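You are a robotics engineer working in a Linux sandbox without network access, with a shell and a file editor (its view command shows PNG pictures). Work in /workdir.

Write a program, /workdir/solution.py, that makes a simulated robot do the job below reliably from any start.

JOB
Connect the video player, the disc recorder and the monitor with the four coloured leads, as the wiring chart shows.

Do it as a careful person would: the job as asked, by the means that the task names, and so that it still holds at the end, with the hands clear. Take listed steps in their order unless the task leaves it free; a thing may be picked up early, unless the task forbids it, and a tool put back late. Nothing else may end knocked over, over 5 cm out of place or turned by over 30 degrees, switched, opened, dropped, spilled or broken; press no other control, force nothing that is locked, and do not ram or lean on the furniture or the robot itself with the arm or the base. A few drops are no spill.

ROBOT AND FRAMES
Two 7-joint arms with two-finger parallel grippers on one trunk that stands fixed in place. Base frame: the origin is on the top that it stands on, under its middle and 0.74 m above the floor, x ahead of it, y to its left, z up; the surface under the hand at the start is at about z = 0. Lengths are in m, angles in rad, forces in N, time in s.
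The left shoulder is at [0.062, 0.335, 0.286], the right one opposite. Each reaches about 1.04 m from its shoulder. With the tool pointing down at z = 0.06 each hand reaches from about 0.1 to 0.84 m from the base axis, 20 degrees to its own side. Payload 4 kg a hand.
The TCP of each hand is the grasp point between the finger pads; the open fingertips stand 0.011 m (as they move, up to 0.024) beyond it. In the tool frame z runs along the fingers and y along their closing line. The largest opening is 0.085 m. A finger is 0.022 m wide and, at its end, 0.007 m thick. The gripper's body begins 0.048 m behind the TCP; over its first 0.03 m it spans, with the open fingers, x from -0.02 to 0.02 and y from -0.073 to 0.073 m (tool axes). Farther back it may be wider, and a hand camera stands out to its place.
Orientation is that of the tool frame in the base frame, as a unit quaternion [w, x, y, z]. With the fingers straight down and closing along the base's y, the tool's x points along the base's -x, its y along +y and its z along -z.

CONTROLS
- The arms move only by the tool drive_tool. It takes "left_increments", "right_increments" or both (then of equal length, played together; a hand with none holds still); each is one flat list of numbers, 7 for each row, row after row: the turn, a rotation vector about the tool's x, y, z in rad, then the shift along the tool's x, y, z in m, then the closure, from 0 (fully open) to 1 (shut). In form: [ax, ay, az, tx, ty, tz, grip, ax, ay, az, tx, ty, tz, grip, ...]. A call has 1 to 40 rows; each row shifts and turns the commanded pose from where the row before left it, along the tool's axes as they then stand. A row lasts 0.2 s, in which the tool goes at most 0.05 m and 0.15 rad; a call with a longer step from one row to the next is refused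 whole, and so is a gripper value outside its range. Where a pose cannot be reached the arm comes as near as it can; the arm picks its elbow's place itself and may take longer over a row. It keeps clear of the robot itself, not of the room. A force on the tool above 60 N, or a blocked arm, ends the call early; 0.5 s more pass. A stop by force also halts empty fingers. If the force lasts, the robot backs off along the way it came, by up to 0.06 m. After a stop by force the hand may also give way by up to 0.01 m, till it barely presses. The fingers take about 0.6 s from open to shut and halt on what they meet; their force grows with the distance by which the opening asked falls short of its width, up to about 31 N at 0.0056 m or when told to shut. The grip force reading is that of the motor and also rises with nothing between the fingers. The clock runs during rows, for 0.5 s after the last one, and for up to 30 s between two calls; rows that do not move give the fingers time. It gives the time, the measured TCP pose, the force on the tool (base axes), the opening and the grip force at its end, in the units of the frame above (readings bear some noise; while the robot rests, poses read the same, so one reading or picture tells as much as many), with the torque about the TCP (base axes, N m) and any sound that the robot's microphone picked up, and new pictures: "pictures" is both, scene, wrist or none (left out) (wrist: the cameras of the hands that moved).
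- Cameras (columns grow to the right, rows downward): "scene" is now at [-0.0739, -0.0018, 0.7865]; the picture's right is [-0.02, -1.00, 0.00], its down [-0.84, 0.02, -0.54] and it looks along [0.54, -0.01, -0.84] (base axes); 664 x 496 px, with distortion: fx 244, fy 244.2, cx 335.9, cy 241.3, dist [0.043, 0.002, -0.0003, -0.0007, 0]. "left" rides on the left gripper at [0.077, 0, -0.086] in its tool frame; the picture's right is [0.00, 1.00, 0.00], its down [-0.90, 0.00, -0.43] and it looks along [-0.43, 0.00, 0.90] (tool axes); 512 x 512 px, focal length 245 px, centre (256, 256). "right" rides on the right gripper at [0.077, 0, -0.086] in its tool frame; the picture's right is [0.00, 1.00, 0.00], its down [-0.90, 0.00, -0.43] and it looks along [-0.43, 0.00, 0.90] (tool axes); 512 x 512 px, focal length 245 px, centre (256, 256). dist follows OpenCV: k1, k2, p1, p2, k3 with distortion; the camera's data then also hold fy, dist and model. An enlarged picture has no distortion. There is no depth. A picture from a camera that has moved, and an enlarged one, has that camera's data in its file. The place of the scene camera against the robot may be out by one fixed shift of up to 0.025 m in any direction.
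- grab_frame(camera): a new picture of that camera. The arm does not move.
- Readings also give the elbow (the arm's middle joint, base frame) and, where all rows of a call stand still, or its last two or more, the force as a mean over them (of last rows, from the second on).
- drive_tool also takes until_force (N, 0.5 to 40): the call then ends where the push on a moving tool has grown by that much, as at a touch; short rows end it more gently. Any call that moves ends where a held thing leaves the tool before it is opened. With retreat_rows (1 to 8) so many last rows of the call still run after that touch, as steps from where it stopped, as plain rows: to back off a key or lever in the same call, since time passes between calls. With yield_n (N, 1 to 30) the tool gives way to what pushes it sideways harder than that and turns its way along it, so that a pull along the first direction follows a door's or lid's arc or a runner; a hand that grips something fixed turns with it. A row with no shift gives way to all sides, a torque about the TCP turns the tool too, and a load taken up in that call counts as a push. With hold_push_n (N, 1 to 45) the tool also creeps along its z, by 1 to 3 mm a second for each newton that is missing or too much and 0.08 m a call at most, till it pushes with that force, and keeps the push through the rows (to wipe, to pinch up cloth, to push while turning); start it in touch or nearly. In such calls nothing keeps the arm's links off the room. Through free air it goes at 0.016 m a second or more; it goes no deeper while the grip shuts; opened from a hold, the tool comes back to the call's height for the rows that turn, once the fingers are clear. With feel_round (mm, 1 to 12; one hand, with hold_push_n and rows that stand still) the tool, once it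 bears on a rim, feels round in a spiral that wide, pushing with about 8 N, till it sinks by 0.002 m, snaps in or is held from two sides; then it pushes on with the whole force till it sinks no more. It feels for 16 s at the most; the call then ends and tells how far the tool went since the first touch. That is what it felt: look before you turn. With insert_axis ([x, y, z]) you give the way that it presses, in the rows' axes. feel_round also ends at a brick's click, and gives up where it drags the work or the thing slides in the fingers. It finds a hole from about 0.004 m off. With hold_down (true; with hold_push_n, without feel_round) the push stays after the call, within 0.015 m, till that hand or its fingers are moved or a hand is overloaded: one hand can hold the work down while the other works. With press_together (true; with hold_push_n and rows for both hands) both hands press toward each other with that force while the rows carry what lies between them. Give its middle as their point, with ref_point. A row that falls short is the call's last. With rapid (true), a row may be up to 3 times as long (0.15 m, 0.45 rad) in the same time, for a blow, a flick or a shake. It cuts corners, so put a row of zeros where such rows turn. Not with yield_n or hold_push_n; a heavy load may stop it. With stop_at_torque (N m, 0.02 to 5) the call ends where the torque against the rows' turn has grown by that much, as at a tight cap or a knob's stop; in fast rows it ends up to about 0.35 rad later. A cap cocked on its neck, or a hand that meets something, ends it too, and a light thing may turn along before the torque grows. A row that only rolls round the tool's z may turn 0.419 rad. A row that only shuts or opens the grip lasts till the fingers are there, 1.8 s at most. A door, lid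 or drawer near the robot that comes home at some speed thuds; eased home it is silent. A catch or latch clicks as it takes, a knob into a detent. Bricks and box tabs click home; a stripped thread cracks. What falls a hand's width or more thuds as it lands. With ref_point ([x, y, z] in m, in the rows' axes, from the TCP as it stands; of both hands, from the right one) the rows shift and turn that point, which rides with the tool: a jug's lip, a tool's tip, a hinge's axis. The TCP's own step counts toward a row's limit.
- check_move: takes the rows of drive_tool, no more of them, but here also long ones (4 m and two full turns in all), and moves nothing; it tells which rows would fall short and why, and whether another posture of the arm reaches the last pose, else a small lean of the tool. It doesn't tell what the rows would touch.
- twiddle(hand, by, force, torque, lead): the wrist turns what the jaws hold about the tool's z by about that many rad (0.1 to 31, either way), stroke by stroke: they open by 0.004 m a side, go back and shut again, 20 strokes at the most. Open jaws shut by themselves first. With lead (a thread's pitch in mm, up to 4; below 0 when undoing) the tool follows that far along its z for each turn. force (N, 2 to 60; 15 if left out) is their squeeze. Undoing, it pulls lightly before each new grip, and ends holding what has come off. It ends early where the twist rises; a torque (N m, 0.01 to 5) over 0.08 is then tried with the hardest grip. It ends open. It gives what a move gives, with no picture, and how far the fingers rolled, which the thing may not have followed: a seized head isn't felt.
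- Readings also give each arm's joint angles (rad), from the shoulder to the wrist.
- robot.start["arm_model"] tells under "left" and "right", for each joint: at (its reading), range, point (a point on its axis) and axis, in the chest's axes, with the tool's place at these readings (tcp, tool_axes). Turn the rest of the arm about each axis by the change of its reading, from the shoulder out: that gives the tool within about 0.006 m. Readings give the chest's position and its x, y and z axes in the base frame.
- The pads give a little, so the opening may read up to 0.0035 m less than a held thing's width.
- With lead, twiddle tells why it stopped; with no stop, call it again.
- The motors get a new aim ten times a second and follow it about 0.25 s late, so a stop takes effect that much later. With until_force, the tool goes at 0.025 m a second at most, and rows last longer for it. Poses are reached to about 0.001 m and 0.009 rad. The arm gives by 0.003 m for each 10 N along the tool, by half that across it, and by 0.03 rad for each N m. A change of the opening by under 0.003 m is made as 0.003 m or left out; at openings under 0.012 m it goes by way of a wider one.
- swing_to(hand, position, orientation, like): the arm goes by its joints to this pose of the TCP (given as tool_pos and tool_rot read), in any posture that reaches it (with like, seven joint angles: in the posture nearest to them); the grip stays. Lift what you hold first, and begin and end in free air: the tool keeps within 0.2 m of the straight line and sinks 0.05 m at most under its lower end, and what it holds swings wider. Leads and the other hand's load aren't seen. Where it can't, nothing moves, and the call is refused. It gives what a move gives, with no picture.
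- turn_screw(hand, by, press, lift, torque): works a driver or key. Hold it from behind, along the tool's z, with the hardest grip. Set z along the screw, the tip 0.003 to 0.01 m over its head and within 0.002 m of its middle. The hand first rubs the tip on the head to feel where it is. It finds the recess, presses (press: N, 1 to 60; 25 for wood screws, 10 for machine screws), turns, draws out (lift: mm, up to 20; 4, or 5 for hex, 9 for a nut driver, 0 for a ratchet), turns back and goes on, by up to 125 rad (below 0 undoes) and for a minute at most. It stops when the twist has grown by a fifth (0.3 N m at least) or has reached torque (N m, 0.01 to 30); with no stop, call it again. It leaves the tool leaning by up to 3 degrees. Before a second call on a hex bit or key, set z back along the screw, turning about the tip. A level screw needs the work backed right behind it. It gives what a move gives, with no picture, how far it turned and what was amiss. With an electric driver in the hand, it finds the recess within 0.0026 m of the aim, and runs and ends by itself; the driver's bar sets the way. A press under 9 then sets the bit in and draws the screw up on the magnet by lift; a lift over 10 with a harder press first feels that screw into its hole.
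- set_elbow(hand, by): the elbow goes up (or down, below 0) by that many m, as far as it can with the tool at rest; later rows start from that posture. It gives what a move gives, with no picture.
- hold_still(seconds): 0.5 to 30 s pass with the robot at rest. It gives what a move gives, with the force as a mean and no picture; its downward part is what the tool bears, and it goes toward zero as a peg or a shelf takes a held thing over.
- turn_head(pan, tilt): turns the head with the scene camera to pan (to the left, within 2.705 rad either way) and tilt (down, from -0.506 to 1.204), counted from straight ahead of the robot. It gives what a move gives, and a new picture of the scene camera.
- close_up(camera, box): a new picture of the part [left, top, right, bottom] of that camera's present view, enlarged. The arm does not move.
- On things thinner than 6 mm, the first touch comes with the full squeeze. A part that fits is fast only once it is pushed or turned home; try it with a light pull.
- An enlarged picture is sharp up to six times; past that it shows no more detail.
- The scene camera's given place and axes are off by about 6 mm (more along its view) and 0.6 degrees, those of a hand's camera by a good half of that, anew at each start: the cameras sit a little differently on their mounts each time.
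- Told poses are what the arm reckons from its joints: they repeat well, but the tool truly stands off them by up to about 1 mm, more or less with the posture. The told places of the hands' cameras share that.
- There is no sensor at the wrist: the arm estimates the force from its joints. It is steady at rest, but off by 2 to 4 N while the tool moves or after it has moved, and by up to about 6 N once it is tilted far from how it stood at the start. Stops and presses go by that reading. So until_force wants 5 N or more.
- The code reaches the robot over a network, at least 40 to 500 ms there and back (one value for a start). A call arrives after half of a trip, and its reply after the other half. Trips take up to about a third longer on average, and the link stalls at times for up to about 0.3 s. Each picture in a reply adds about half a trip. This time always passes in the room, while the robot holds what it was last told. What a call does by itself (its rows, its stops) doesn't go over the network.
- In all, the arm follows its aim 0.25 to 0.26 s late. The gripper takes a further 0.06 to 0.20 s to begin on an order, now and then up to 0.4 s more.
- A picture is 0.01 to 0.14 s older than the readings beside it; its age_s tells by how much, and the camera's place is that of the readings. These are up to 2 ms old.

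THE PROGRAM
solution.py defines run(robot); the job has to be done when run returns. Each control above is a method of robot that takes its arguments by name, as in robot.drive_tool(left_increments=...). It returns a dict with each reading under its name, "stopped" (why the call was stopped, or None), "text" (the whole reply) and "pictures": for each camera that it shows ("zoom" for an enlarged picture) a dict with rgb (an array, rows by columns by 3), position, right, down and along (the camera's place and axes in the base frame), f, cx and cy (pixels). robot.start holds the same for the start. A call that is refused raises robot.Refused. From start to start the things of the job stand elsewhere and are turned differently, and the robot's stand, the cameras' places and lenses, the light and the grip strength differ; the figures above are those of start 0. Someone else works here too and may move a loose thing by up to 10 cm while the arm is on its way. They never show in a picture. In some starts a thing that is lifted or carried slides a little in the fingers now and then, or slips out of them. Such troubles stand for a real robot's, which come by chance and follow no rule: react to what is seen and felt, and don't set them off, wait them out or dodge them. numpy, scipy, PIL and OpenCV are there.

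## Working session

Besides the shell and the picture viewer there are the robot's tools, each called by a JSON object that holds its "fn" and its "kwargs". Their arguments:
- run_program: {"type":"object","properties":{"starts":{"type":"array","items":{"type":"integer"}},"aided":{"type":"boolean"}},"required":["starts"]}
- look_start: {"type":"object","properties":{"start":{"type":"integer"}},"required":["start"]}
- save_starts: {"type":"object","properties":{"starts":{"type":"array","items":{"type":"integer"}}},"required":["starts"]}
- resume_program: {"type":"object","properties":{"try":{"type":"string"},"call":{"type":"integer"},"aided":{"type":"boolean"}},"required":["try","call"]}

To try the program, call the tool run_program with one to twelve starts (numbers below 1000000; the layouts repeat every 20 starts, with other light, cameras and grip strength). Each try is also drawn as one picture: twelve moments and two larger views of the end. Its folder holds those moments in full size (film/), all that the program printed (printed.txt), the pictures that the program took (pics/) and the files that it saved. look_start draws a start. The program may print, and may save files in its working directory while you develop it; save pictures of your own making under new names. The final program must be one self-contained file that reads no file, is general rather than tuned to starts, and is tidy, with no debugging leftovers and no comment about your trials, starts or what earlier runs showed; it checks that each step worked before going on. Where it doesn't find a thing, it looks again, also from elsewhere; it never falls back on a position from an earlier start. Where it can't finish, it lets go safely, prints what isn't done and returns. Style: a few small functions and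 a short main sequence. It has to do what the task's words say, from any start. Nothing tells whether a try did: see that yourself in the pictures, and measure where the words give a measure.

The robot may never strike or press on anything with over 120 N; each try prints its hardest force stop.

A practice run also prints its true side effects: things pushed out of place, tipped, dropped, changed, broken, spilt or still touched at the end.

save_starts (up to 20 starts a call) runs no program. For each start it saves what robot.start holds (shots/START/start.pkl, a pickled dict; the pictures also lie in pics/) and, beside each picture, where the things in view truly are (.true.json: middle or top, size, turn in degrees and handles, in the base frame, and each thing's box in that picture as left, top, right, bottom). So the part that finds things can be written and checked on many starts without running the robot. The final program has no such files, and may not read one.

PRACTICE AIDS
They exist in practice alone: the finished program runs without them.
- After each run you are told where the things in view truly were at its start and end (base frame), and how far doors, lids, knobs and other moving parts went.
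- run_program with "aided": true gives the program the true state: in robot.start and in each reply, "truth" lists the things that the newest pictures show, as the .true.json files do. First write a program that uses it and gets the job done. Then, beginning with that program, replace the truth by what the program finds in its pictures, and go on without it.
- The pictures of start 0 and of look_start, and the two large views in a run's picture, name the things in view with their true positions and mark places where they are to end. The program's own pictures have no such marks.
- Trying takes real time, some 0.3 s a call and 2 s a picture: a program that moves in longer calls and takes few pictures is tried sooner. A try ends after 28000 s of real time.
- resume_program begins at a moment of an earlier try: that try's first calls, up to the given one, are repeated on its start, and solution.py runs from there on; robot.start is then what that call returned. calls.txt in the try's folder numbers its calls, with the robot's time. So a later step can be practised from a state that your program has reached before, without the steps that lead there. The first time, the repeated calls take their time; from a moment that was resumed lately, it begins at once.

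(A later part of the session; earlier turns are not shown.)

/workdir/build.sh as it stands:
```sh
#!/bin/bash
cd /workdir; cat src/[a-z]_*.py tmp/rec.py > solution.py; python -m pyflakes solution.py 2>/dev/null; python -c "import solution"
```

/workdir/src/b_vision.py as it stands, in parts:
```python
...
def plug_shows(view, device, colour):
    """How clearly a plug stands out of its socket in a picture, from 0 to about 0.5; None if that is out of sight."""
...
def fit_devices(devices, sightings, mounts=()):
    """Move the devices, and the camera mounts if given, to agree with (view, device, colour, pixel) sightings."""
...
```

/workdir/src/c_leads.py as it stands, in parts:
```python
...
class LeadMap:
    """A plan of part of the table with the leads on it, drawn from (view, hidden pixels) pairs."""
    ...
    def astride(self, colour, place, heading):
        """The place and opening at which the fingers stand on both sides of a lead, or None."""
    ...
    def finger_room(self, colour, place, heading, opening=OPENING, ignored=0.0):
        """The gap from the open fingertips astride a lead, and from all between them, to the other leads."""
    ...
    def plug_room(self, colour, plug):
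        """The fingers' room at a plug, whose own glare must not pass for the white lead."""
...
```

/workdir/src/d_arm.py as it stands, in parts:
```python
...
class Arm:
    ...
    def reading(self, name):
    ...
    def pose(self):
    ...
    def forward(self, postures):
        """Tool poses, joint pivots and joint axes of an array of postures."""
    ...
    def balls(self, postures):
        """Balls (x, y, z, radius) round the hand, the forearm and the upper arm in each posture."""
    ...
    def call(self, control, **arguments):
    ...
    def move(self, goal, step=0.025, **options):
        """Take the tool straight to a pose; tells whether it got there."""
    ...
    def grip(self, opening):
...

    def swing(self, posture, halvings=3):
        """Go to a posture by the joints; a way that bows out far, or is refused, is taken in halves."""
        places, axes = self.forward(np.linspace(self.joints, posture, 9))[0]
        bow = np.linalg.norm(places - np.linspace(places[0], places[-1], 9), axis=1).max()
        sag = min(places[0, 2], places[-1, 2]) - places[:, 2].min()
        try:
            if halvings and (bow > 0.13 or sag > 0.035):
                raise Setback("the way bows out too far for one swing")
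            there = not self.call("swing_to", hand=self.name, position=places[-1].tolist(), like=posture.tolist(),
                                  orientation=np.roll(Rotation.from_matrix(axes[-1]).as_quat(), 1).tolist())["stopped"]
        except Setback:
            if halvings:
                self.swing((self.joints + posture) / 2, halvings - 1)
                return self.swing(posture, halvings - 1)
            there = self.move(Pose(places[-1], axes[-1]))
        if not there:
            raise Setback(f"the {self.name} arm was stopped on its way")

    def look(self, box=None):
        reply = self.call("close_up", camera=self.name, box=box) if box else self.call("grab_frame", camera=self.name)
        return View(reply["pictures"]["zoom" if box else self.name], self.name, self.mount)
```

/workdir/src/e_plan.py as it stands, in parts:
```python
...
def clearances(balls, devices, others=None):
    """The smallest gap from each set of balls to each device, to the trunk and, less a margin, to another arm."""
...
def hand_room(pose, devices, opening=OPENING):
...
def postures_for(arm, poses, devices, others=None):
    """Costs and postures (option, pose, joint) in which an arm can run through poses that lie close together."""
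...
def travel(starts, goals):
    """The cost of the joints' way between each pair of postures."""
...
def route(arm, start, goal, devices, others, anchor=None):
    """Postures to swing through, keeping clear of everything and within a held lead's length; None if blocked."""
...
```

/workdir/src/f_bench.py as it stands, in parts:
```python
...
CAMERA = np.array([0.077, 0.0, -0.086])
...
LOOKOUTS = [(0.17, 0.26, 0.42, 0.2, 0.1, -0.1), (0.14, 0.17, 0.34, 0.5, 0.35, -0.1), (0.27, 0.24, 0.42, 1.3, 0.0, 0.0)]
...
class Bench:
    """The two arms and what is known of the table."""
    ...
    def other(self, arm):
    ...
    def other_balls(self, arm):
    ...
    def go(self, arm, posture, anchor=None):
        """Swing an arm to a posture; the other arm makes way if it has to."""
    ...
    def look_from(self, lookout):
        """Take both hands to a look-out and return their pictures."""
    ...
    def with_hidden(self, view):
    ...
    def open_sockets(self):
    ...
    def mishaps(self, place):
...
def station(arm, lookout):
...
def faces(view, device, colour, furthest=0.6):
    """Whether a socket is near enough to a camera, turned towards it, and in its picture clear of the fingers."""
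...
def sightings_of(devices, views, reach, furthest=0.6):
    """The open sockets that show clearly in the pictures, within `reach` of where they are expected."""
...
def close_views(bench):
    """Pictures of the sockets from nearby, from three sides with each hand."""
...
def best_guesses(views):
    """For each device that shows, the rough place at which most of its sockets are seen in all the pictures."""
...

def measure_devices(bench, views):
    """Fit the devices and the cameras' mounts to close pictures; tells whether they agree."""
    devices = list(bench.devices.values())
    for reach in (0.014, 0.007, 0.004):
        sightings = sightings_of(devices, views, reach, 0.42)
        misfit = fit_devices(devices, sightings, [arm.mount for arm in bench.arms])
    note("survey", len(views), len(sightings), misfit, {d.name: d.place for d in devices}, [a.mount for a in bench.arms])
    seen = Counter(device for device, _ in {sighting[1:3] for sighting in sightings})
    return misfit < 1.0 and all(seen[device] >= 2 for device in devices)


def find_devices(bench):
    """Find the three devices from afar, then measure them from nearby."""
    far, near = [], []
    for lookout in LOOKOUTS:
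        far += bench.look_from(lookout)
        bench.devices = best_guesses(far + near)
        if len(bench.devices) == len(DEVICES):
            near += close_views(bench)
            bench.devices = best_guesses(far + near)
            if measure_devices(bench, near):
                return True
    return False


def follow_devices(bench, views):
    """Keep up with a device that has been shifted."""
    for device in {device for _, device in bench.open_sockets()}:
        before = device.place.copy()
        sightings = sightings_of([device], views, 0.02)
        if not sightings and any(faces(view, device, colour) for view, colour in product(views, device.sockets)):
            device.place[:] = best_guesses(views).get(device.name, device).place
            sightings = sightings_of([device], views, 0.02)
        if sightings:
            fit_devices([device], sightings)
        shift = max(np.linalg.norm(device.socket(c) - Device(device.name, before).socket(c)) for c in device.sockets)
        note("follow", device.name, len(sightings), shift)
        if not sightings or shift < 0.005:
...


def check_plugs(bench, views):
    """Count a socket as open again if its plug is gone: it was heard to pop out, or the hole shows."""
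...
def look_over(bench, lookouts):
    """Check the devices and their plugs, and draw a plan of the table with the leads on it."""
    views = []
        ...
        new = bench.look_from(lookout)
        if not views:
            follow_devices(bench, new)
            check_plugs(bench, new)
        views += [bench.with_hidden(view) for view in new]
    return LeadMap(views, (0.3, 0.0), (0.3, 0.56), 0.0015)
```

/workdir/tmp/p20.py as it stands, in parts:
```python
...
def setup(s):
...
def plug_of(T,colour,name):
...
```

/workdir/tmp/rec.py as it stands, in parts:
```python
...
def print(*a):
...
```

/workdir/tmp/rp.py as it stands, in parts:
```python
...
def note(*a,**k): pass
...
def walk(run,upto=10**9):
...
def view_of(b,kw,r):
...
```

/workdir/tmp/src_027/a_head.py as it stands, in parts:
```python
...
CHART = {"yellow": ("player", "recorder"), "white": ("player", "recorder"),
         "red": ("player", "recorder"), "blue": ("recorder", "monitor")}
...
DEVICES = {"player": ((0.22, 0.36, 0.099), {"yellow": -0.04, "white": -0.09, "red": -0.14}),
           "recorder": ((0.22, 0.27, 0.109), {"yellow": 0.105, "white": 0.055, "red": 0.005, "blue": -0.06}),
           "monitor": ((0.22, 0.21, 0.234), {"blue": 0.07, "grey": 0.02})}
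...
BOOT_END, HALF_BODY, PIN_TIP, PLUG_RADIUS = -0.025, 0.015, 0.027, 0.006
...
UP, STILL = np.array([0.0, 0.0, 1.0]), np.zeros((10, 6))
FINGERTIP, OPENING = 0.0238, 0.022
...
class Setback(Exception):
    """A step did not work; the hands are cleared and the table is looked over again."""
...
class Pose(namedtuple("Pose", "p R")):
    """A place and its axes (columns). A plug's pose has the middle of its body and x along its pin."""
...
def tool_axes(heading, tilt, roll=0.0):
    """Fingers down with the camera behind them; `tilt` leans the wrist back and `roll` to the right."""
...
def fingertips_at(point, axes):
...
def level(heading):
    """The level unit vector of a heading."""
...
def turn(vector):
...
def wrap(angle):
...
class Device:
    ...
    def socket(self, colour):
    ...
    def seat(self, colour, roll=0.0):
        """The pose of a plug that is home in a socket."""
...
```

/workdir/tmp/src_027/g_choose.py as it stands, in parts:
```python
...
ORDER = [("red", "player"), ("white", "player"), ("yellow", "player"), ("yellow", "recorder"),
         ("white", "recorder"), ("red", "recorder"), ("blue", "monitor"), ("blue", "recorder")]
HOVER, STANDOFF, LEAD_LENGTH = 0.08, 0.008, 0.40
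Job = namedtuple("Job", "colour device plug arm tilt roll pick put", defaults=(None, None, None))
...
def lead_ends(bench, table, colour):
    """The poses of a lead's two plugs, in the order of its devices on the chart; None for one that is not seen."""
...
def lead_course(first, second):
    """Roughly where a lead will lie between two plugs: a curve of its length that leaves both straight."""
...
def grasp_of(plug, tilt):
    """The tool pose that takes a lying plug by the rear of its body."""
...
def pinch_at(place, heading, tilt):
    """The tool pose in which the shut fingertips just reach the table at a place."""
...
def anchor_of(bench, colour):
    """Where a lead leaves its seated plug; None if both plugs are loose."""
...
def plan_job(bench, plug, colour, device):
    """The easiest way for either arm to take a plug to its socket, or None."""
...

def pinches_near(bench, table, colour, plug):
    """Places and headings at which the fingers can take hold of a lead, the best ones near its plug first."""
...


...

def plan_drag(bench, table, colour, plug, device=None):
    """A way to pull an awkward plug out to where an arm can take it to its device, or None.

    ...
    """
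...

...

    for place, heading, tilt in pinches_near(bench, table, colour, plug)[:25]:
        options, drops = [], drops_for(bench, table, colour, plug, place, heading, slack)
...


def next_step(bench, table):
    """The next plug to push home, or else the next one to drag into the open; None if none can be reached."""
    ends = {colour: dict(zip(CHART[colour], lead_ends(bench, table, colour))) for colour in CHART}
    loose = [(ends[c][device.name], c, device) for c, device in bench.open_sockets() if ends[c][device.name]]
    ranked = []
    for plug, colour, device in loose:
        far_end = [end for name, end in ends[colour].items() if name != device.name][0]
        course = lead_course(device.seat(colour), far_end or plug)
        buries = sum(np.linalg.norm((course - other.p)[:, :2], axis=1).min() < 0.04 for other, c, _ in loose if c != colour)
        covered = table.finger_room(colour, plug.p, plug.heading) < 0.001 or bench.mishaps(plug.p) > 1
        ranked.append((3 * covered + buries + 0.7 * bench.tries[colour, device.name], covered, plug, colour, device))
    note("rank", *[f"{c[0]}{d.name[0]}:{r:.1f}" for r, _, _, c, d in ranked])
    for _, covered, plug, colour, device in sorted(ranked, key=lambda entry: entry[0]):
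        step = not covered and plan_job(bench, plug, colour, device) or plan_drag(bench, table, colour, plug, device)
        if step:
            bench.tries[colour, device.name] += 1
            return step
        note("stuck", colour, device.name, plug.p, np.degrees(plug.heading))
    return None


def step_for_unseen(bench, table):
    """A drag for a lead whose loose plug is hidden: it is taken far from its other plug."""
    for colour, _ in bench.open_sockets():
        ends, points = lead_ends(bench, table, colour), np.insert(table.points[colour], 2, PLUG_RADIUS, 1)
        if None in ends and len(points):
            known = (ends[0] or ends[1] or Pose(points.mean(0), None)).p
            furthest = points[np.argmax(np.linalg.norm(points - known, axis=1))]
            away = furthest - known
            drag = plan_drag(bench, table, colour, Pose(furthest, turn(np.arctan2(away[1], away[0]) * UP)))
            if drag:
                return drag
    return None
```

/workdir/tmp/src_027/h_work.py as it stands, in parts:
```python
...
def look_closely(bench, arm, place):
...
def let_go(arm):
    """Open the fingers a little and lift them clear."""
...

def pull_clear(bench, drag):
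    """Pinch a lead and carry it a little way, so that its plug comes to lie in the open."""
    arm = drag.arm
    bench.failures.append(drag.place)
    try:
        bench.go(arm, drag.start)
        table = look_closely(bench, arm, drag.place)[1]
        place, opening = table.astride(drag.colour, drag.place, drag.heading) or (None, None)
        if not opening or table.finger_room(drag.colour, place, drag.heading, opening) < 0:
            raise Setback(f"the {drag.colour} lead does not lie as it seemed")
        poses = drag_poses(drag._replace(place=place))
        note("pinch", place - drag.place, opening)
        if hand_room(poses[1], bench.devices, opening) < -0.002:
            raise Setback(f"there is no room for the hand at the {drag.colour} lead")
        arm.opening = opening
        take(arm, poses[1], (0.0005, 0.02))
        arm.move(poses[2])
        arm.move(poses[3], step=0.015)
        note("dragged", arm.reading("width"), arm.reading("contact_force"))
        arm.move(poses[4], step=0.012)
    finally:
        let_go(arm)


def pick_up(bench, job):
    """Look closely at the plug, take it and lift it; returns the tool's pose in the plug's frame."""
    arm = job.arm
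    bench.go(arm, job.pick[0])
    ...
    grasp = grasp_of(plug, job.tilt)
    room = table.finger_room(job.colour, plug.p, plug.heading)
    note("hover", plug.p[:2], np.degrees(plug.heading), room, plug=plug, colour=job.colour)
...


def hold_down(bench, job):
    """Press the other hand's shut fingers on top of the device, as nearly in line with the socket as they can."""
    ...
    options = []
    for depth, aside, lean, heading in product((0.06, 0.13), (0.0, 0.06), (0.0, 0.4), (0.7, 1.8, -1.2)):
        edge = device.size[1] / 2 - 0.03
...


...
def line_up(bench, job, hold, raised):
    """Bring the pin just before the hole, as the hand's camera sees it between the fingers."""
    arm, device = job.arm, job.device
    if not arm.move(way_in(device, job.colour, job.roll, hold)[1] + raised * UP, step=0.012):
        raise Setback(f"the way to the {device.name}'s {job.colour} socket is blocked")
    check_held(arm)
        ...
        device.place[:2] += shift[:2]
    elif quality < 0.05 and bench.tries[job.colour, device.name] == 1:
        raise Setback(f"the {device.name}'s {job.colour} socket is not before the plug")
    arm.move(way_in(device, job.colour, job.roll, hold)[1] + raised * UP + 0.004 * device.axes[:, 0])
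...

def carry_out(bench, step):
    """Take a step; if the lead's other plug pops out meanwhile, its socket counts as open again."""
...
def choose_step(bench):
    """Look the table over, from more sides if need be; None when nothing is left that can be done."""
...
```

```bash
cd /workdir && python - <<'EOF'
def sub(path, old, new):
    s=open(path).read()
    assert s.count(old)==1, (path, s.count(old), old[:60])
    open(path,'w').write(s.replace(old,new))
def between(path, a, b, new):
    s=open(path).read(); i=s.index(a); j=s.index(b, i) if b else len(s)
    open(path,'w').write(s[:i]+new+s[j:])

between('src/f_bench.py','def measure_devices','def follow_devices','''def measure_devices(bench, views):
    """Fit the devices and the cameras' mounts to close pictures; returns the fewest sockets seen on a device."""
    devices = list(bench.devices.values())
    for reach in (0.014, 0.007, 0.004):
        sightings = sightings_of(devices, views, reach, 0.42)
        if not sightings:
            return 0
        misfit = fit_devices(devices, sightings, [arm.mount for arm in bench.arms])
    note("survey", len(views), len(sightings), misfit, {d.name: d.place for d in devices}, [a.mount for a in bench.arms])
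    seen = Counter(device for device, _ in {sighting[1:3] for sighting in sightings})
    return min(seen[device] for device in devices) if misfit < 1.0 else 0


def find_devices(bench):
    """Find the three devices from afar, then measure them from nearby; tells whether that worked."""
    far, near, sockets = [], [], 0
    for lookout in LOOKOUTS:
        far += bench.look_from(lookout)
        bench.devices = best_guesses(far + near)
        if len(bench.devices) == len(DEVICES):
            near += close_views(bench)
            bench.devices = best_guesses(far + near)
            sockets = measure_devices(bench, near)
            if sockets >= 2:
                break
    return sockets > 0


''')

between('src/g_choose.py','def pinches_near','def plan_drag','''def pinches_near(bench, table, colour, target, margin):
    """Place, heading, tilt and opening of each way to take hold of a lead alone, the best near a target first."""
    points, options = table.points[colour], []
    for point in points[np.unique(np.round(points / (10 * table.step)), axis=0, return_index=True)[1]]:
        for heading in np.arange(-np.pi, np.pi, np.pi / 12):
            place, opening = table.astride(colour, np.append(point, 0), heading) or (None, None)
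            free = table.finger_room(colour, place, heading, opening) if opening else -1
            if free < margin:
                continue
            distance = np.linalg.norm(place - target)
            for tilt in (0.15, 0.35) if distance < 0.012 else (0.15,):
                room = hand_room(pinch_at(place, heading, tilt), bench.devices, opening)
                cost = 10 * distance + 20 * opening + np.exp(-room / 0.005) + np.exp(-free / 0.008)
                if room > margin:
                    options.append((cost + bench.mishaps(place), place, heading, tilt, opening))
    return [option[1:] for option in sorted(options, key=lambda option: option[0])]


def drops_for(bench, table, colour, plug, place, heading, slack):
    """Shifts and turns of a pinched lead that leave its plug in the open, with the plug's pose, the best first.

    A plug close to the fingers moves and turns with them; one further off only trails behind.
    """
    heading += np.pi * (level(heading) @ (plug.p + 0.02 * plug.R[:, 0] - place) < 0)
    trailing = np.linalg.norm(plug.p - place) > 0.05
    reach = np.linalg.norm(plug.p - place) if trailing else level(heading) @ (plug.p - place)
    steps, anchor, options = np.arange(-0.12, 0.13, 0.03), anchor_of(bench, colour), []
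    for x, y, swivel in product(steps, steps, (0.0,) if trailing else (-0.7, 0.0, 0.7)):
        goal = place + [x, y, 0]
        trail = plug.p - goal
        bearing = np.arctan2(trail[1], trail[0]) if trailing else heading + swivel
        moved = Pose(goal + reach * level(bearing), turn(bearing * UP))
        gain = np.linalg.norm(trail) - reach if trailing else np.linalg.norm(moved.p - plug.p)
        if gain < 0.04 or (anchor is not None and np.linalg.norm(goal - anchor) > max(
                slack - abs(reach), np.linalg.norm(place - anchor) - 0.01)):
            continue
        room = min(table.finger_room(colour, moved.p, bearing), table.finger_room(colour, goal, heading + swivel) + 0.02,
                   hand_room(grasp_of(moved, 0.3), bench.devices))
        astray = max(0, 0.2 - moved.p[0]) + max(0, abs(moved.p[1]) - 0.36)
        options.append((4 * np.hypot(x, y) + 0.3 * abs(swivel) - 40 * min(room, 0.04) + 15 * astray
                        + max(0, -moved.R[0, 0]) + bench.mishaps(moved.p), goal - place, swivel, moved))
    return [option[1:] for option in sorted(options, key=lambda option: option[0])]


def drag_poses(drag):
    """Tool poses of a drag: above the lead, on it, lifted, carried over, set down and above it again."""
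    take = pinch_at(drag.place, drag.heading, drag.tilt)
    leave = pinch_at(drag.place + drag.shift, drag.heading + drag.swivel, drag.tilt) + 0.003 * UP
    return [take + HOVER * UP, take, take + 0.05 * UP, leave + 0.05 * UP, leave, leave + HOVER * UP]


''')
sub('src/g_choose.py','for place, heading, tilt in pinches_near(bench, table, colour, plug)[:25]:','for place, heading, tilt, _ in pinches_near(bench, table, colour, plug.p, 0.003)[:25]:')
between('src/g_choose.py','def next_step',None,'''def next_step(bench, table):
    """The next plug to push home, or else the next one to drag into the open; None if none can be reached."""
    ends = {colour: dict(zip(CHART[colour], lead_ends(bench, table, colour))) for colour in CHART}
    loose = [(ends[c][device.name], c, device) for c, device in bench.open_sockets() if ends[c][device.name]]

    def rank(plug, colour, device):
        far_end = [end for name, end in ends[colour].items() if name != device.name][0]
        course = lead_course(device.seat(colour), far_end or plug)[:, :2]
        buries = sum(cdist(course, [other.p[:2]]).min() < 0.04 for other, c, _ in loose if c != colour)
        covered = table.plug_room(colour, plug) < 0.001 or bench.mishaps(plug.p) > 1
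        return 3 * covered + buries + 0.7 * bench.tries[colour, device.name]

    note("rank", *[f"{c[0]}{d.name[0]}:{rank(p, c, d):.1f}" for p, c, d in loose])
    for plug, colour, device in sorted(loose, key=lambda entry: rank(*entry)):
        if bench.tries[colour, device.name] < MOST_TRIES:
            step = bench.mishaps(plug.p) < 2 and plan_job(bench, plug, colour, device)
            step = step or plan_drag(bench, table, colour, plug, device)
            if step:
                bench.tries[colour, device.name] += 1
                return step
            note("stuck", colour, device.name, plug.p, np.degrees(plug.heading))
    return None


def step_for_unseen(bench, table):
    """A drag for a lead whose loose plug is hidden: it is taken far from its other plug."""
    for colour, device in bench.open_sockets():
        ends, points = lead_ends(bench, table, colour), np.insert(table.points[colour], 2, PLUG_RADIUS, 1)
        if None in ends and len(points) and bench.tries[colour, device.name] < MOST_TRIES:
            known = (ends[0] or ends[1] or Pose(np.median(points, 0), None)).p
            spans = np.linalg.norm(points - known, axis=1)
            away = points[np.argmax(spans * (spans < LEAD_LENGTH + 0.05))] - known
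            drag = plan_drag(bench, table, colour, Pose(known + away, turn(np.arctan2(away[1], away[0]) * UP)))
            if drag:
                bench.tries[colour, device.name] += 1
                return drag
    return None


''')
sub('src/g_choose.py','HOVER, STANDOFF, LEAD_LENGTH = 0.08, 0.008, 0.40','HOVER, STANDOFF, LEAD_LENGTH, MOST_TRIES = 0.08, 0.008, 0.40, 9')

between('src/h_work.py','def pull_clear','def pick_up','''def pull_clear(bench, drag):
    """Pinch a lead and carry it gently a little way, so that its plug comes to lie in the open."""
    arm = drag.arm
    try:
        bench.go(arm, drag.start)
        pinches = pinches_near(bench, look_closely(bench, arm, drag.place)[1], drag.colour, drag.place, 0.0)
        pinches = [(place, heading, opening) for place, heading, tilt, opening in pinches if tilt == drag.tilt
                   and abs(wrap(heading - drag.heading)) < 0.3 and np.linalg.norm(place - drag.place) < 0.03]
        if not pinches:
            raise Setback(f"the {drag.colour} lead cannot be taken alone here")
        place, heading, arm.opening = pinches[0]
        note("pinch", place - drag.place, arm.opening, heading - drag.heading)
        _, down, lifted, carried, laid, _ = drag_poses(drag._replace(
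            place=place, heading=heading, shift=drag.place + drag.shift - place, swivel=drag.heading + drag.swivel - heading))
        take(arm, down, (0.0005, 0.02))
        if not (arm.move(lifted, step=0.005, until_force=8) and arm.move(carried, step=0.005, until_force=8)):
            arm.move(Pose(np.append(down.p[:2], arm.pose.p[2]), down.R), step=0.012)
            arm.move(down + 0.003 * UP, step=0.012)
            raise Setback(f"the {drag.colour} lead is caught on something")
        note("dragged", arm.reading("width"), arm.reading("contact_force"))
        arm.move(laid, step=0.012)
    finally:
        bench.failures.append(drag.place)
        let_go(arm)


''')
sub('src/h_work.py','room = table.finger_room(job.colour, plug.p, plug.heading)','room = table.plug_room(job.colour, plug)')
sub('src/h_work.py','''    elif quality < 0.05 and bench.tries[job.colour, device.name] == 1:
''','''    elif quality < 0.05 and not bench.mishaps(device.socket(job.colour)):
        bench.failures.append(device.socket(job.colour))
''')
sub('src/h_work.py','''    arm, device = job.arm, job.device
    for raised in (0.0, -0.0035, 0.0035):''','''    arm, device = job.arm, job.device
    arm.heard.discard("snap")
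    for raised in (0.0, -0.0035, 0.0035):''')
between('src/h_work.py','def carry_out',None,'''def choose_step(bench, unsure):
    """Look the table over, from more sides if need be; None when nothing is left that can be done."""
    if unsure or not bench.open_sockets():
        look_over(bench, LOOKOUTS[1:2])
    step = next_step(bench, look_over(bench, LOOKOUTS[:1]))
    if step or not bench.open_sockets():
        return step
    table = look_over(bench, LOOKOUTS)
    return next_step(bench, table) or step_for_unseen(bench, table)


def connect_all(bench):
    """Take step after step until every plug is seen to be home, or none that is left can be reached."""
    step = choose_step(bench, False)
    while step:
        try:
            (connect if isinstance(step, Job) else pull_clear)(bench, step)
            step = choose_step(bench, False)
        except Setback as setback:
            print("Setback:", setback)
            step = choose_step(bench, True)


def run(robot):
    bench = Bench(robot)
    for arm in bench.arms:
        arm.grip(OPENING)
    if not find_devices(bench):
        print("Not done: the three devices cannot be made out, so no lead is connected.")
        return
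    connect_all(bench)
    for colour, device in bench.open_sockets():
        print(f"Not done: the {colour} plug is not in the {device.name}.")


''')
EOF
bash build.sh; cat > tmp/e6.py <<'EOF'
import sys
sys.path.insert(0,'tmp')
from p20 import *
class V(View):
    def __init__(s,pose):
        R=pose.R@np.array([[0,1,0],[-0.9,0,-0.43],[-0.43,0,0.9]]).T
        s.told=Pose(pose.p+pose.R@CAMERA,R); s.mount=np.zeros(6); s.f=245; s.centre=np.array([255.5,255.5]); s.rgb=np.zeros((512,512,3),np.float32)+50
for s in range(20):
    b,T=setup(s)
    if len(b.devices)<3: print(s,'missing'); continue
    out=[]
    for c,n in ORDER:
        d=b.devices[n]
        out.append(c[0]+n[0]+':'+''.join(str(sum(plug_shows(V(station(a,L)),d,c) is not None for a in b.arms)) for L in LOOKOUTS)+'/'+''.join(str(sum(bool(faces(V(station(a,L)),d,c)) for a in b.arms)) for L in LOOKOUTS))
    print(s,*out, 'ymax %.2f'%max(abs(x['centre'][1]) for x in T if 'plug' in x['name']))
EOF
python tmp/e6.py
```

```text
0 rp:211/111 wp:211/111 yp:011/011 yr:220/220 wr:220/220 rr:221/221 bm:011/011 br:211/111 ymax 0.35
1 rp:211/111 wp:111/111 yp:111/111 yr:220/220 wr:220/220 rr:220/221 bm:111/111 br:211/111 ymax 0.33
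2 rp:211/111 wp:211/111 yp:111/111 yr:220/220 wr:220/220 rr:211/221 bm:011/111 br:211/111 ymax 0.35
3 rp:011/011 wp:011/011 yp:001/011 yr:211/111 wr:211/221 rr:220/220 bm:211/111 br:220/220 ymax 0.46
4 rp:211/211 wp:111/111 yp:111/111 yr:220/220 wr:220/220 rr:210/221 bm:111/111 br:211/111 ymax 0.33
5 rp:211/111 wp:111/111 yp:111/111 yr:220/220 wr:220/220 rr:221/221 bm:011/011 br:211/111 ymax 0.33
6 rp:211/111 wp:211/111 yp:011/111 yr:220/220 wr:220/220 rr:211/221 bm:011/011 br:211/111 ymax 0.32
7 rp:211/111 wp:211/111 yp:111/111 yr:220/220 wr:220/220 rr:211/221 bm:011/011 br:211/111 ymax 0.40
8 rp:211/111 wp:111/111 yp:111/111 yr:211/221 wr:220/220 rr:220/220 bm:111/110 br:211/221 ymax 0.45
9 rp:111/111 wp:111/111 yp:111/111 yr:211/211 wr:210/221 rr:220/220 bm:111/111 br:220/220 ymax 0.43
10 rp:211/111 wp:211/111 yp:011/011 yr:220/220 wr:220/220 rr:211/221 bm:011/011 br:211/111 ymax 0.38
11 rp:211/111 wp:211/111 yp:111/111 yr:220/220 wr:220/220 rr:221/221 bm:111/111 br:211/111 ymax 0.37
12 rp:211/111 wp:111/111 yp:111/111 yr:220/220 wr:220/220 rr:221/221 bm:011/011 br:211/111 ymax 0.32
13 rp:220/220 wp:210/220 yp:211/210 yr:210/220 wr:211/210 rr:111/110 bm:111/110 br:111/110 ymax 0.28
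14 rp:211/221 wp:211/111 yp:011/111 yr:220/220 wr:220/221 rr:211/111 bm:011/011 br:111/111 ymax 0.34
15 rp:220/220 wp:211/221 yp:211/111 yr:220/221 wr:211/111 rr:211/111 bm:001/001 br:111/111 ymax 0.39
16 rp:211/221 wp:211/111 yp:111/111 yr:220/220 wr:221/221 rr:211/111 bm:011/111 br:211/111 ymax 0.32
17 rp:111/111 wp:111/111 yp:111/111 yr:211/221 wr:220/220 rr:220/220 bm:011/111 br:211/221 ymax 0.38
18 rp:211/221 wp:211/111 yp:211/111 yr:220/220 wr:220/221 rr:211/111 bm:011/111 br:111/111 ymax 0.36
19 rp:111/111 wp:011/011 yp:011/011 yr:211/221 wr:220/220 rr:220/220 bm:111/111 br:211/221 ymax 0.44
```

```bash
cd /workdir && python - <<'EOF'
def sub(path, old, new):
    s=open(path).read()
    assert s.count(old)==1, (path, s.count(old), old[:60])
    open(path,'w').write(s.replace(old,new))
def between(path, a, b, new):
    s=open(path).read(); i=s.index(a); j=s.index(b, i) if b else len(s)
    open(path,'w').write(s[:i]+new+s[j:])
between('src/d_arm.py','    def swing(self','    def look(self','''    def swing_once(self, goal, posture):
        """One swing by the joints; tells whether the robot accepted it."""
        try:
            reply = self.call("swing_to", hand=self.name, position=goal.p.tolist(), like=posture.tolist(),
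                              orientation=np.roll(Rotation.from_matrix(goal.R).as_quat(), 1).tolist())
        except Setback:
            return False
        if reply["stopped"]:
            raise Setback(f"the {self.name} arm was stopped on its way")
        return True

    def swing(self, posture, halvings=3):
        """Go to a posture; a way that bows out far or is refused is taken in halves, and at last in straight legs."""
        places, axes = self.forward(np.linspace(self.joints, posture, 9))[0]
        bow = np.linalg.norm(places - np.linspace(places[0], places[-1], 9), axis=1).max()
        sag = min(places[0, 2], places[-1, 2]) - places[:, 2].min()
        if bow < 0.13 and sag < 0.035 and self.swing_once(Pose(places[-1], axes[-1]), posture):
            return
        if halvings:
            self.swing((self.joints + posture) / 2, halvings - 1)
            self.swing(posture, halvings - 1)
        elif not self.move(Pose(places[-1], axes[-1])):
            raise Setback(f"the {self.name} arm was stopped on its way")

''')
sub('src/f_bench.py','''        if not views:
            follow_devices(bench, new)
            check_plugs(bench, new)
''','''        follow_devices(bench, new)
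        check_plugs(bench, new)
''')
sub('src/h_work.py','look_over(bench, LOOKOUTS[1:2])','look_over(bench, LOOKOUTS[1:])')
EOF
bash build.sh; (python tmp/sim.py 0 1 2 3 4 5 6 7 8 9 > tmp/simA.txt 2>&1 &) ; timeout 560 python tmp/sim.py 10 11 12 13 14 15 16 17 18 19 > tmp/simB.txt 2>&1; cat tmp/simA.txt tmp/simB.txt | grep -v "brace True \[True, True\]" | cut -c1-140
```

```text
0 [True, True, True, True, True, True, True, True] [ 1.15 -0.48  0.48  2.04  0.23  1.39  2.21]
    white player [0.43 0.15 0.01] 108 NONE [np.float64(-0.025), np.float64(-0.028)]
    yellow recorder [ 0.43 -0.09  0.01] -79 NONE [np.float64(-0.011), np.float64(-0.008)]
1 [True, True, True, True, True, True, True, True] [ 1.15 -0.48  0.48  2.04  0.23  1.39  2.21]
    yellow recorder [ 0.42 -0.11  0.01] -87 NONE [np.float64(-0.025), np.float64(-0.024)]
    white recorder [ 0.41 -0.2   0.01] -85 NONE [np.float64(-0.012), np.float64(-0.01)]
2 [True, True, True, True, True, True, True, True] [ 1.15 -0.48  0.48  2.04  0.23  1.39  2.21]
    yellow player [0.38 0.35 0.01] 97 NONE [np.float64(-0.002), np.float64(-0.002)]
    yellow recorder [ 0.43 -0.09  0.01] -84 NONE [np.float64(-0.031), np.float64(-0.031)]
3 [True, True, True, True, True, True, True, True] [ 1.15 -0.48  0.48  2.04  0.23  1.39  2.21]
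    yellow player [0.4  0.46 0.01] 86 NONE [np.float64(-0.009), np.float64(-0.007)]
4 [True, True, True, True, True, True, True, True] [ 1.15 -0.48  0.48  2.04  0.23  1.39  2.21]
    yellow recorder [ 0.39 -0.1   0.01] -76 NONE [np.float64(-0.017), np.float64(-0.014)]
5 [True, True, True, True, True, True, True, True] [ 1.15 -0.48  0.48  2.04  0.23  1.39  2.21]
    yellow player [0.39 0.25 0.01] 94 NONE [np.float64(-0.006), np.float64(-0.006)]
    yellow recorder [ 0.42 -0.19  0.01] -87 NONE [np.float64(-0.007), np.float64(-0.006)]
6 [True, True, True, True, True, True, True, True] [ 1.15 -0.48  0.48  2.04  0.23  1.39  2.21]
    white player [0.44 0.32 0.01] 80 NONE [np.float64(-0.023), np.float64(-0.021)]
7 [True, True, True, True, True, True, True, True] [ 1.15 -0.48  0.48  2.04  0.23  1.39  2.21]
    white player [0.4  0.4  0.01] 93 NONE [np.float64(-0.025), np.float64(-0.025)]
    white recorder [ 0.42 -0.05  0.01] -88 NONE [np.float64(-0.022), np.float64(-0.022)]
8 [True, True, True, True, True, True, True, True] [ 1.15 -0.48  0.48  2.04  0.23  1.39  2.21]
    yellow recorder [0.39 0.01 0.01] -86 NONE [np.float64(-0.029), np.float64(-0.027)]
9 [True, True, True, True, True, True, True, True] [ 1.15 -0.48  0.48  2.04  0.23  1.39  2.21]
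    yellow player [0.39 0.41 0.01] 85 NONE [np.float64(-0.022), np.float64(-0.021)]
    blue recorder [0.15 0.4  0.01] 95 NONE [np.float64(-0.02), np.float64(-0.026)]
10 [True, True, True, True, True, True, True, True] [ 1.15 -0.48  0.48  2.04  0.23  1.39  2.21]
    white player [0.42 0.23 0.01] 84 NONE [np.float64(-0.008), np.float64(-0.006)]
    yellow recorder [ 0.41 -0.11  0.01] -85 NONE [np.float64(-0.014), np.float64(-0.013)]
11 [True, True, True, True, True, True, True, True] [ 1.15 -0.48  0.48  2.04  0.23  1.39  2.21]
    yellow player [0.4  0.32 0.01] 91 NONE [np.float64(-0.026), np.float64(-0.025)]
    yellow recorder [ 0.41 -0.12  0.01] -90 NONE [np.float64(-0.014), np.float64(-0.015)]
12 [True, True, True, True, True, True, True, True] [ 1.15 -0.48  0.48  2.04  0.23  1.39  2.21]
13 [True, True, True, True, True, True, True, True] [ 1.15 -0.48  0.48  2.04  0.23  1.39  2.21]
    yellow player [0.29 0.28 0.01] 92 NONE [np.float64(-0.019), np.float64(-0.018)]
    yellow recorder [ 0.31 -0.17  0.01] -89 NONE [np.float64(-0.012), np.float64(-0.011)]
14 [True, True, True, True, True, True, True, True] [ 1.15 -0.48  0.48  2.04  0.23  1.39  2.21]
    blue monitor [ 0.13 -0.34  0.01] -101 NONE [np.float64(-0.043), np.float64(-0.035)]
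15 [True, True, True, True, True, True, True, True] [ 1.15 -0.48  0.48  2.04  0.23  1.39  2.21]
    blue monitor [ 0.2  -0.39  0.01] -102 NONE [np.float64(0.029), np.float64(0.028)]
16 [True, True, True, True, True, True, True, True] [ 1.15 -0.48  0.48  2.04  0.23  1.39  2.21]
    yellow player [0.41 0.24 0.01] 91 NONE [np.float64(-0.033), np.float64(-0.034)]
    yellow recorder [ 0.41 -0.21  0.01] -90 NONE [np.float64(-0.009), np.float64(-0.009)]
17 [True, True, True, True, True, True, True, True] [ 1.15 -0.48  0.48  2.04  0.23  1.39  2.21]
    yellow recorder [ 0.39 -0.06  0.01] -87 right 0.2 0.0 carry 0.8 brace False [True, True] swing 12s cpu 0.9 2.0
18 [True, True, True, True, True, True, True, True] [ 1.15 -0.48  0.48  2.04  0.23  1.39  2.21]
    yellow player [0.42 0.32 0.01] 85 NONE [np.float64(-0.015), np.float64(-0.013)]
    yellow recorder [ 0.41 -0.12  0.01] -79 NONE [np.float64(-0.015), np.float64(-0.013)]
19 [True, True, True, True, True, True, True, True] [ 1.15 -0.48  0.48  2.04  0.23  1.39  2.21]
    yellow player [0.41 0.35 0.01] 88 NONE [np.float64(-0.003), np.float64(-0.002)]
```

```bash
cd /workdir && cat > tmp/e7.py <<'EOF'
import sys
sys.path.insert(0,'tmp')
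from p20 import *
b,T=setup(17); device=b.devices['recorder']; job=plan_job(b,plug_of(T,'yellow','recorder'),'yellow',device)
job.arm.busy=True; b.go(job.arm,job.pick[0]); b.go(job.arm,job.put[0])
helper=b.other(job.arm); others=np.vstack([*job.arm.balls(job.put), b.other_balls(helper)])
print({n:d.place for n,d in b.devices.items()},job.put[0],helper.joints)
for depth,aside,lean,heading in product((0.06,0.13,0.18),(0.0,),(0.0,0.4),(0.7,1.8,-1.2)):
    edge = device.size[1] / 2 - 0.03
    across = np.clip(device.sockets[job.colour] + helper.side * aside, -edge, edge)
    point = device.point([depth, across, device.size[2] + 0.011 * np.sin(lean)])
    pose = fingertips_at(point, turn([-helper.side * lean, 0, 0]) @ tool_axes(helper.side * heading, 0.0))
    c,p=postures_for(helper,[pose+0.05*UP,pose],b.devices,others)
    if len(c):
        q=p[np.argmin(c+travel([helper.joints],p[:,0])[0]),0]
        print(depth,lean,heading,len(c),bool(route(helper,helper.joints,q,b.devices,b.other_balls(helper))),clearances(helper.balls(q),b.devices,b.other_balls(helper)).ravel()*100,q)
print(hold_down(b,job))
EOF
python tmp/e7.py; grep -c "no brace" runs/027*/notes.txt runs/019*/notes.txt runs/013*/notes.txt | grep -v ":0"
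```

```text
{'recorder': array([ 0.47, -0.03,  0.  ]), 'monitor': array([ 0.46, -0.28, -0.19]), 'player': array([ 0.44,  0.32, -0.07])} [ 0.96  0.66 -0.01  1.62  0.25  0.77  2.  ] [-1.15 -0.58 -0.6   2.02 -0.45  1.57 -2.74]
False
runs/019_start35/notes.txt:1
runs/013_start12/notes.txt:1
runs/013_start15/notes.txt:1
```

```bash
cd /workdir && sed -i 's/product((0.06,0.13,0.18),(0.0,),(0.0,0.4),(0.7,1.8,-1.2))/product((0.06,0.13,0.19),(0.0,0.06,0.12),(0.0,0.4,0.7),(0.7,1.8,-1.2))/; s/print(depth,lean,heading/print(depth,aside,lean,heading/' tmp/e7.py && python tmp/e7.py | cut -c1-90; for r in 019_start35 013_start12 013_start15; do grep -A8 "no brace" runs/$r/notes.txt | grep -E "push|depth|follow rec|follow pla" | cut -c1-100; done
```

```text
{'recorder': array([ 0.47, -0.03,  0.  ]), 'monitor': array([ 0.46, -0.28, -0.19]), 'playe
0.06 0.0 0.7 1.8 36 True [ 5.26 25.01  5.3   5.63  0.31] [ 0.08  0.61  0.01  1.69  2.27 -1
0.06 0.0 0.7 -1.2 43 True [ 5.18 25.47  5.51  5.61  0.33] [-0.25  0.68 -0.51  1.67 -0.53  
0.06 0.06 0.7 1.8 36 True [ 5.26 25.01  5.3   5.63  0.31] [ 0.08  0.61  0.01  1.69  2.27 -
0.06 0.06 0.7 -1.2 43 True [ 5.18 25.47  5.51  5.61  0.33] [-0.25  0.68 -0.51  1.67 -0.53 
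0.06 0.12 0.7 1.8 36 True [ 5.26 25.01  5.3   5.63  0.31] [ 0.08  0.61  0.01  1.69  2.27 -
0.06 0.12 0.7 -1.2 43 True [ 5.18 25.47  5.51  5.61  0.33] [-0.25  0.68 -0.51  1.67 -0.53 
False
 238 t=486.6 push snap [0.0157 0.0013 -0.0007] [-13 0.940 2.560]
 238 t=486.6 depth 0.0050
 233 t=413.9 push snap [0.0197 0.0002 -0.0024] [-15 -0.200 -0.430]
 233 t=413.9 depth [0.0108 0.0000 -0.0020]
 239 t=419.8 follow recorder 1 0.0010
 189 t=412.5 push snap [0.0150 0.0037 -0.0011] [-11 0.760 2.380]
 189 t=412.5 depth [0.0061 0.0042 -0.0010]
 195 t=420.7 follow recorder 1 0.0023
 195 t=420.7 follow player 1 0.0027
```

```bash
cd /workdir && sed -i 's/product((0.06, 0.13), (0.0, 0.06), (0.0, 0.4), (0.7, 1.8, -1.2))/product((0.06, 0.13), (0.0, 0.06), (0.0, 0.4, 0.7), (0.7, 1.8, -1.2))/' src/h_work.py && bash build.sh && cat > tmp/e8.py <<'EOF'
# new planning on the recorded bad situations
exec(open('tmp/rp.py').read())
def note(*a,**k):
    if a[0] in('drag','job','rank','stuck','check','follow'): print('   ',*a)
for run,ns,hov in (('027_start20',(231,232),234),('027_start29',(220,221),224),('027_start20',(206,207),209),('027_start20',(244,245),None)):
    V=[]
    for b,name,kw,r in walk(run,ns[1]):
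        if name=='grab_frame' and b.n in ns: V.append(b.with_hidden(view_of(b,kw,r)))
    print(run,ns); t=time.time()
    if hov is None: b.heard.add('pop')
    check_plugs(b,[v for v,_ in V]); print('  open',[(c,d.name) for c,d in b.open_sockets()])
    M=LeadMap(V,(0.3,0),(0.3,0.56),0.0015)
    st=next_step(b,M); b.failures+= [st.plug.p]*2; st=next_step(b,M); print('  cpu',time.time()-t)
EOF
python tmp/e8.py
```

```text
027_start20 (231, 232)
  open [('red', 'player'), ('yellow', 'recorder')]
    rank rp:3.0 yr:4.0
    job red player left -2.4701331646110045 0.2 0.0 [0.354 0.211] 57.29577951308232 0.6
    rank rp:3.7 yr:4.0
    job red player left -1.8718359462641225 0.2 0.0 [0.356 0.129] 91.52893531618291 1.0
    drag red right -0.6036705418156536 plug [0.354 0.211] 57.29577951308232 at [0.301 0.038] -104.99999999999996 0.15 [ 0.06 -0.09] 0.0
  cpu 3.5324368476867676
027_start29 (220, 221)
  open [('blue', 'recorder')]
    rank br:3.0
    job blue recorder left -1.1380131626948193 0.45 0.0 [0.217 0.198] 97.40282517223996 0.8
    rank br:3.7
    job blue recorder right -1.6706179395732312 0.2 0.0 [0.21  0.081] 86.30421071048998 0.8
    job blue recorder left -1.2737764621521772 0.33 0.0 [0.22  0.141] 92.20259816176582 1.0
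    drag blue left -0.835156856309716 plug [0.217 0.198] 97.40282517223996 at [0.257 0.004] 90.00000000000016 0.15 [-0.06 -0.12] 0.0
  cpu 4.669753074645996
027_start20 (206, 207)
  open [('red', 'player'), ('yellow', 'recorder')]
    rank rp:3.0 yr:4.0
    job red player left -2.449204582168235 0.2 0.0 [0.366 0.209] 68.7549354156988 0.7
    rank rp:3.7 yr:4.0
    job red player left -1.945282218828987 0.2 0.0 [0.356 0.13 ] 82.6708463479167 0.9
    drag red left -1.382731470030036 plug [0.366 0.209] 68.7549354156988 at [0.304 0.052] 60.000000000000135 0.15 [ 0.03 -0.09] 0.0
  cpu 3.5594263076782227
027_start20 (244, 245)
    check white recorder [np.float32(0.11020598), np.float32(0.03662944)] [np.float32(0.6575258), np.float32(0.0)]
  open [('red', 'player'), ('yellow', 'recorder'), ('white', 'recorder')]
    rank rp:0.0 yr:1.0
    job red player right -2.084034000496107 0.2 0.0 [0.339 0.218] 45.83662361046586 0.5
    rank rp:3.7 yr:1.0
    job yellow recorder right -0.9628465923056325 0.2 0.0 [ 0.227 -0.086] -96.4394142398213 1.3
  cpu 3.01890230178833
```

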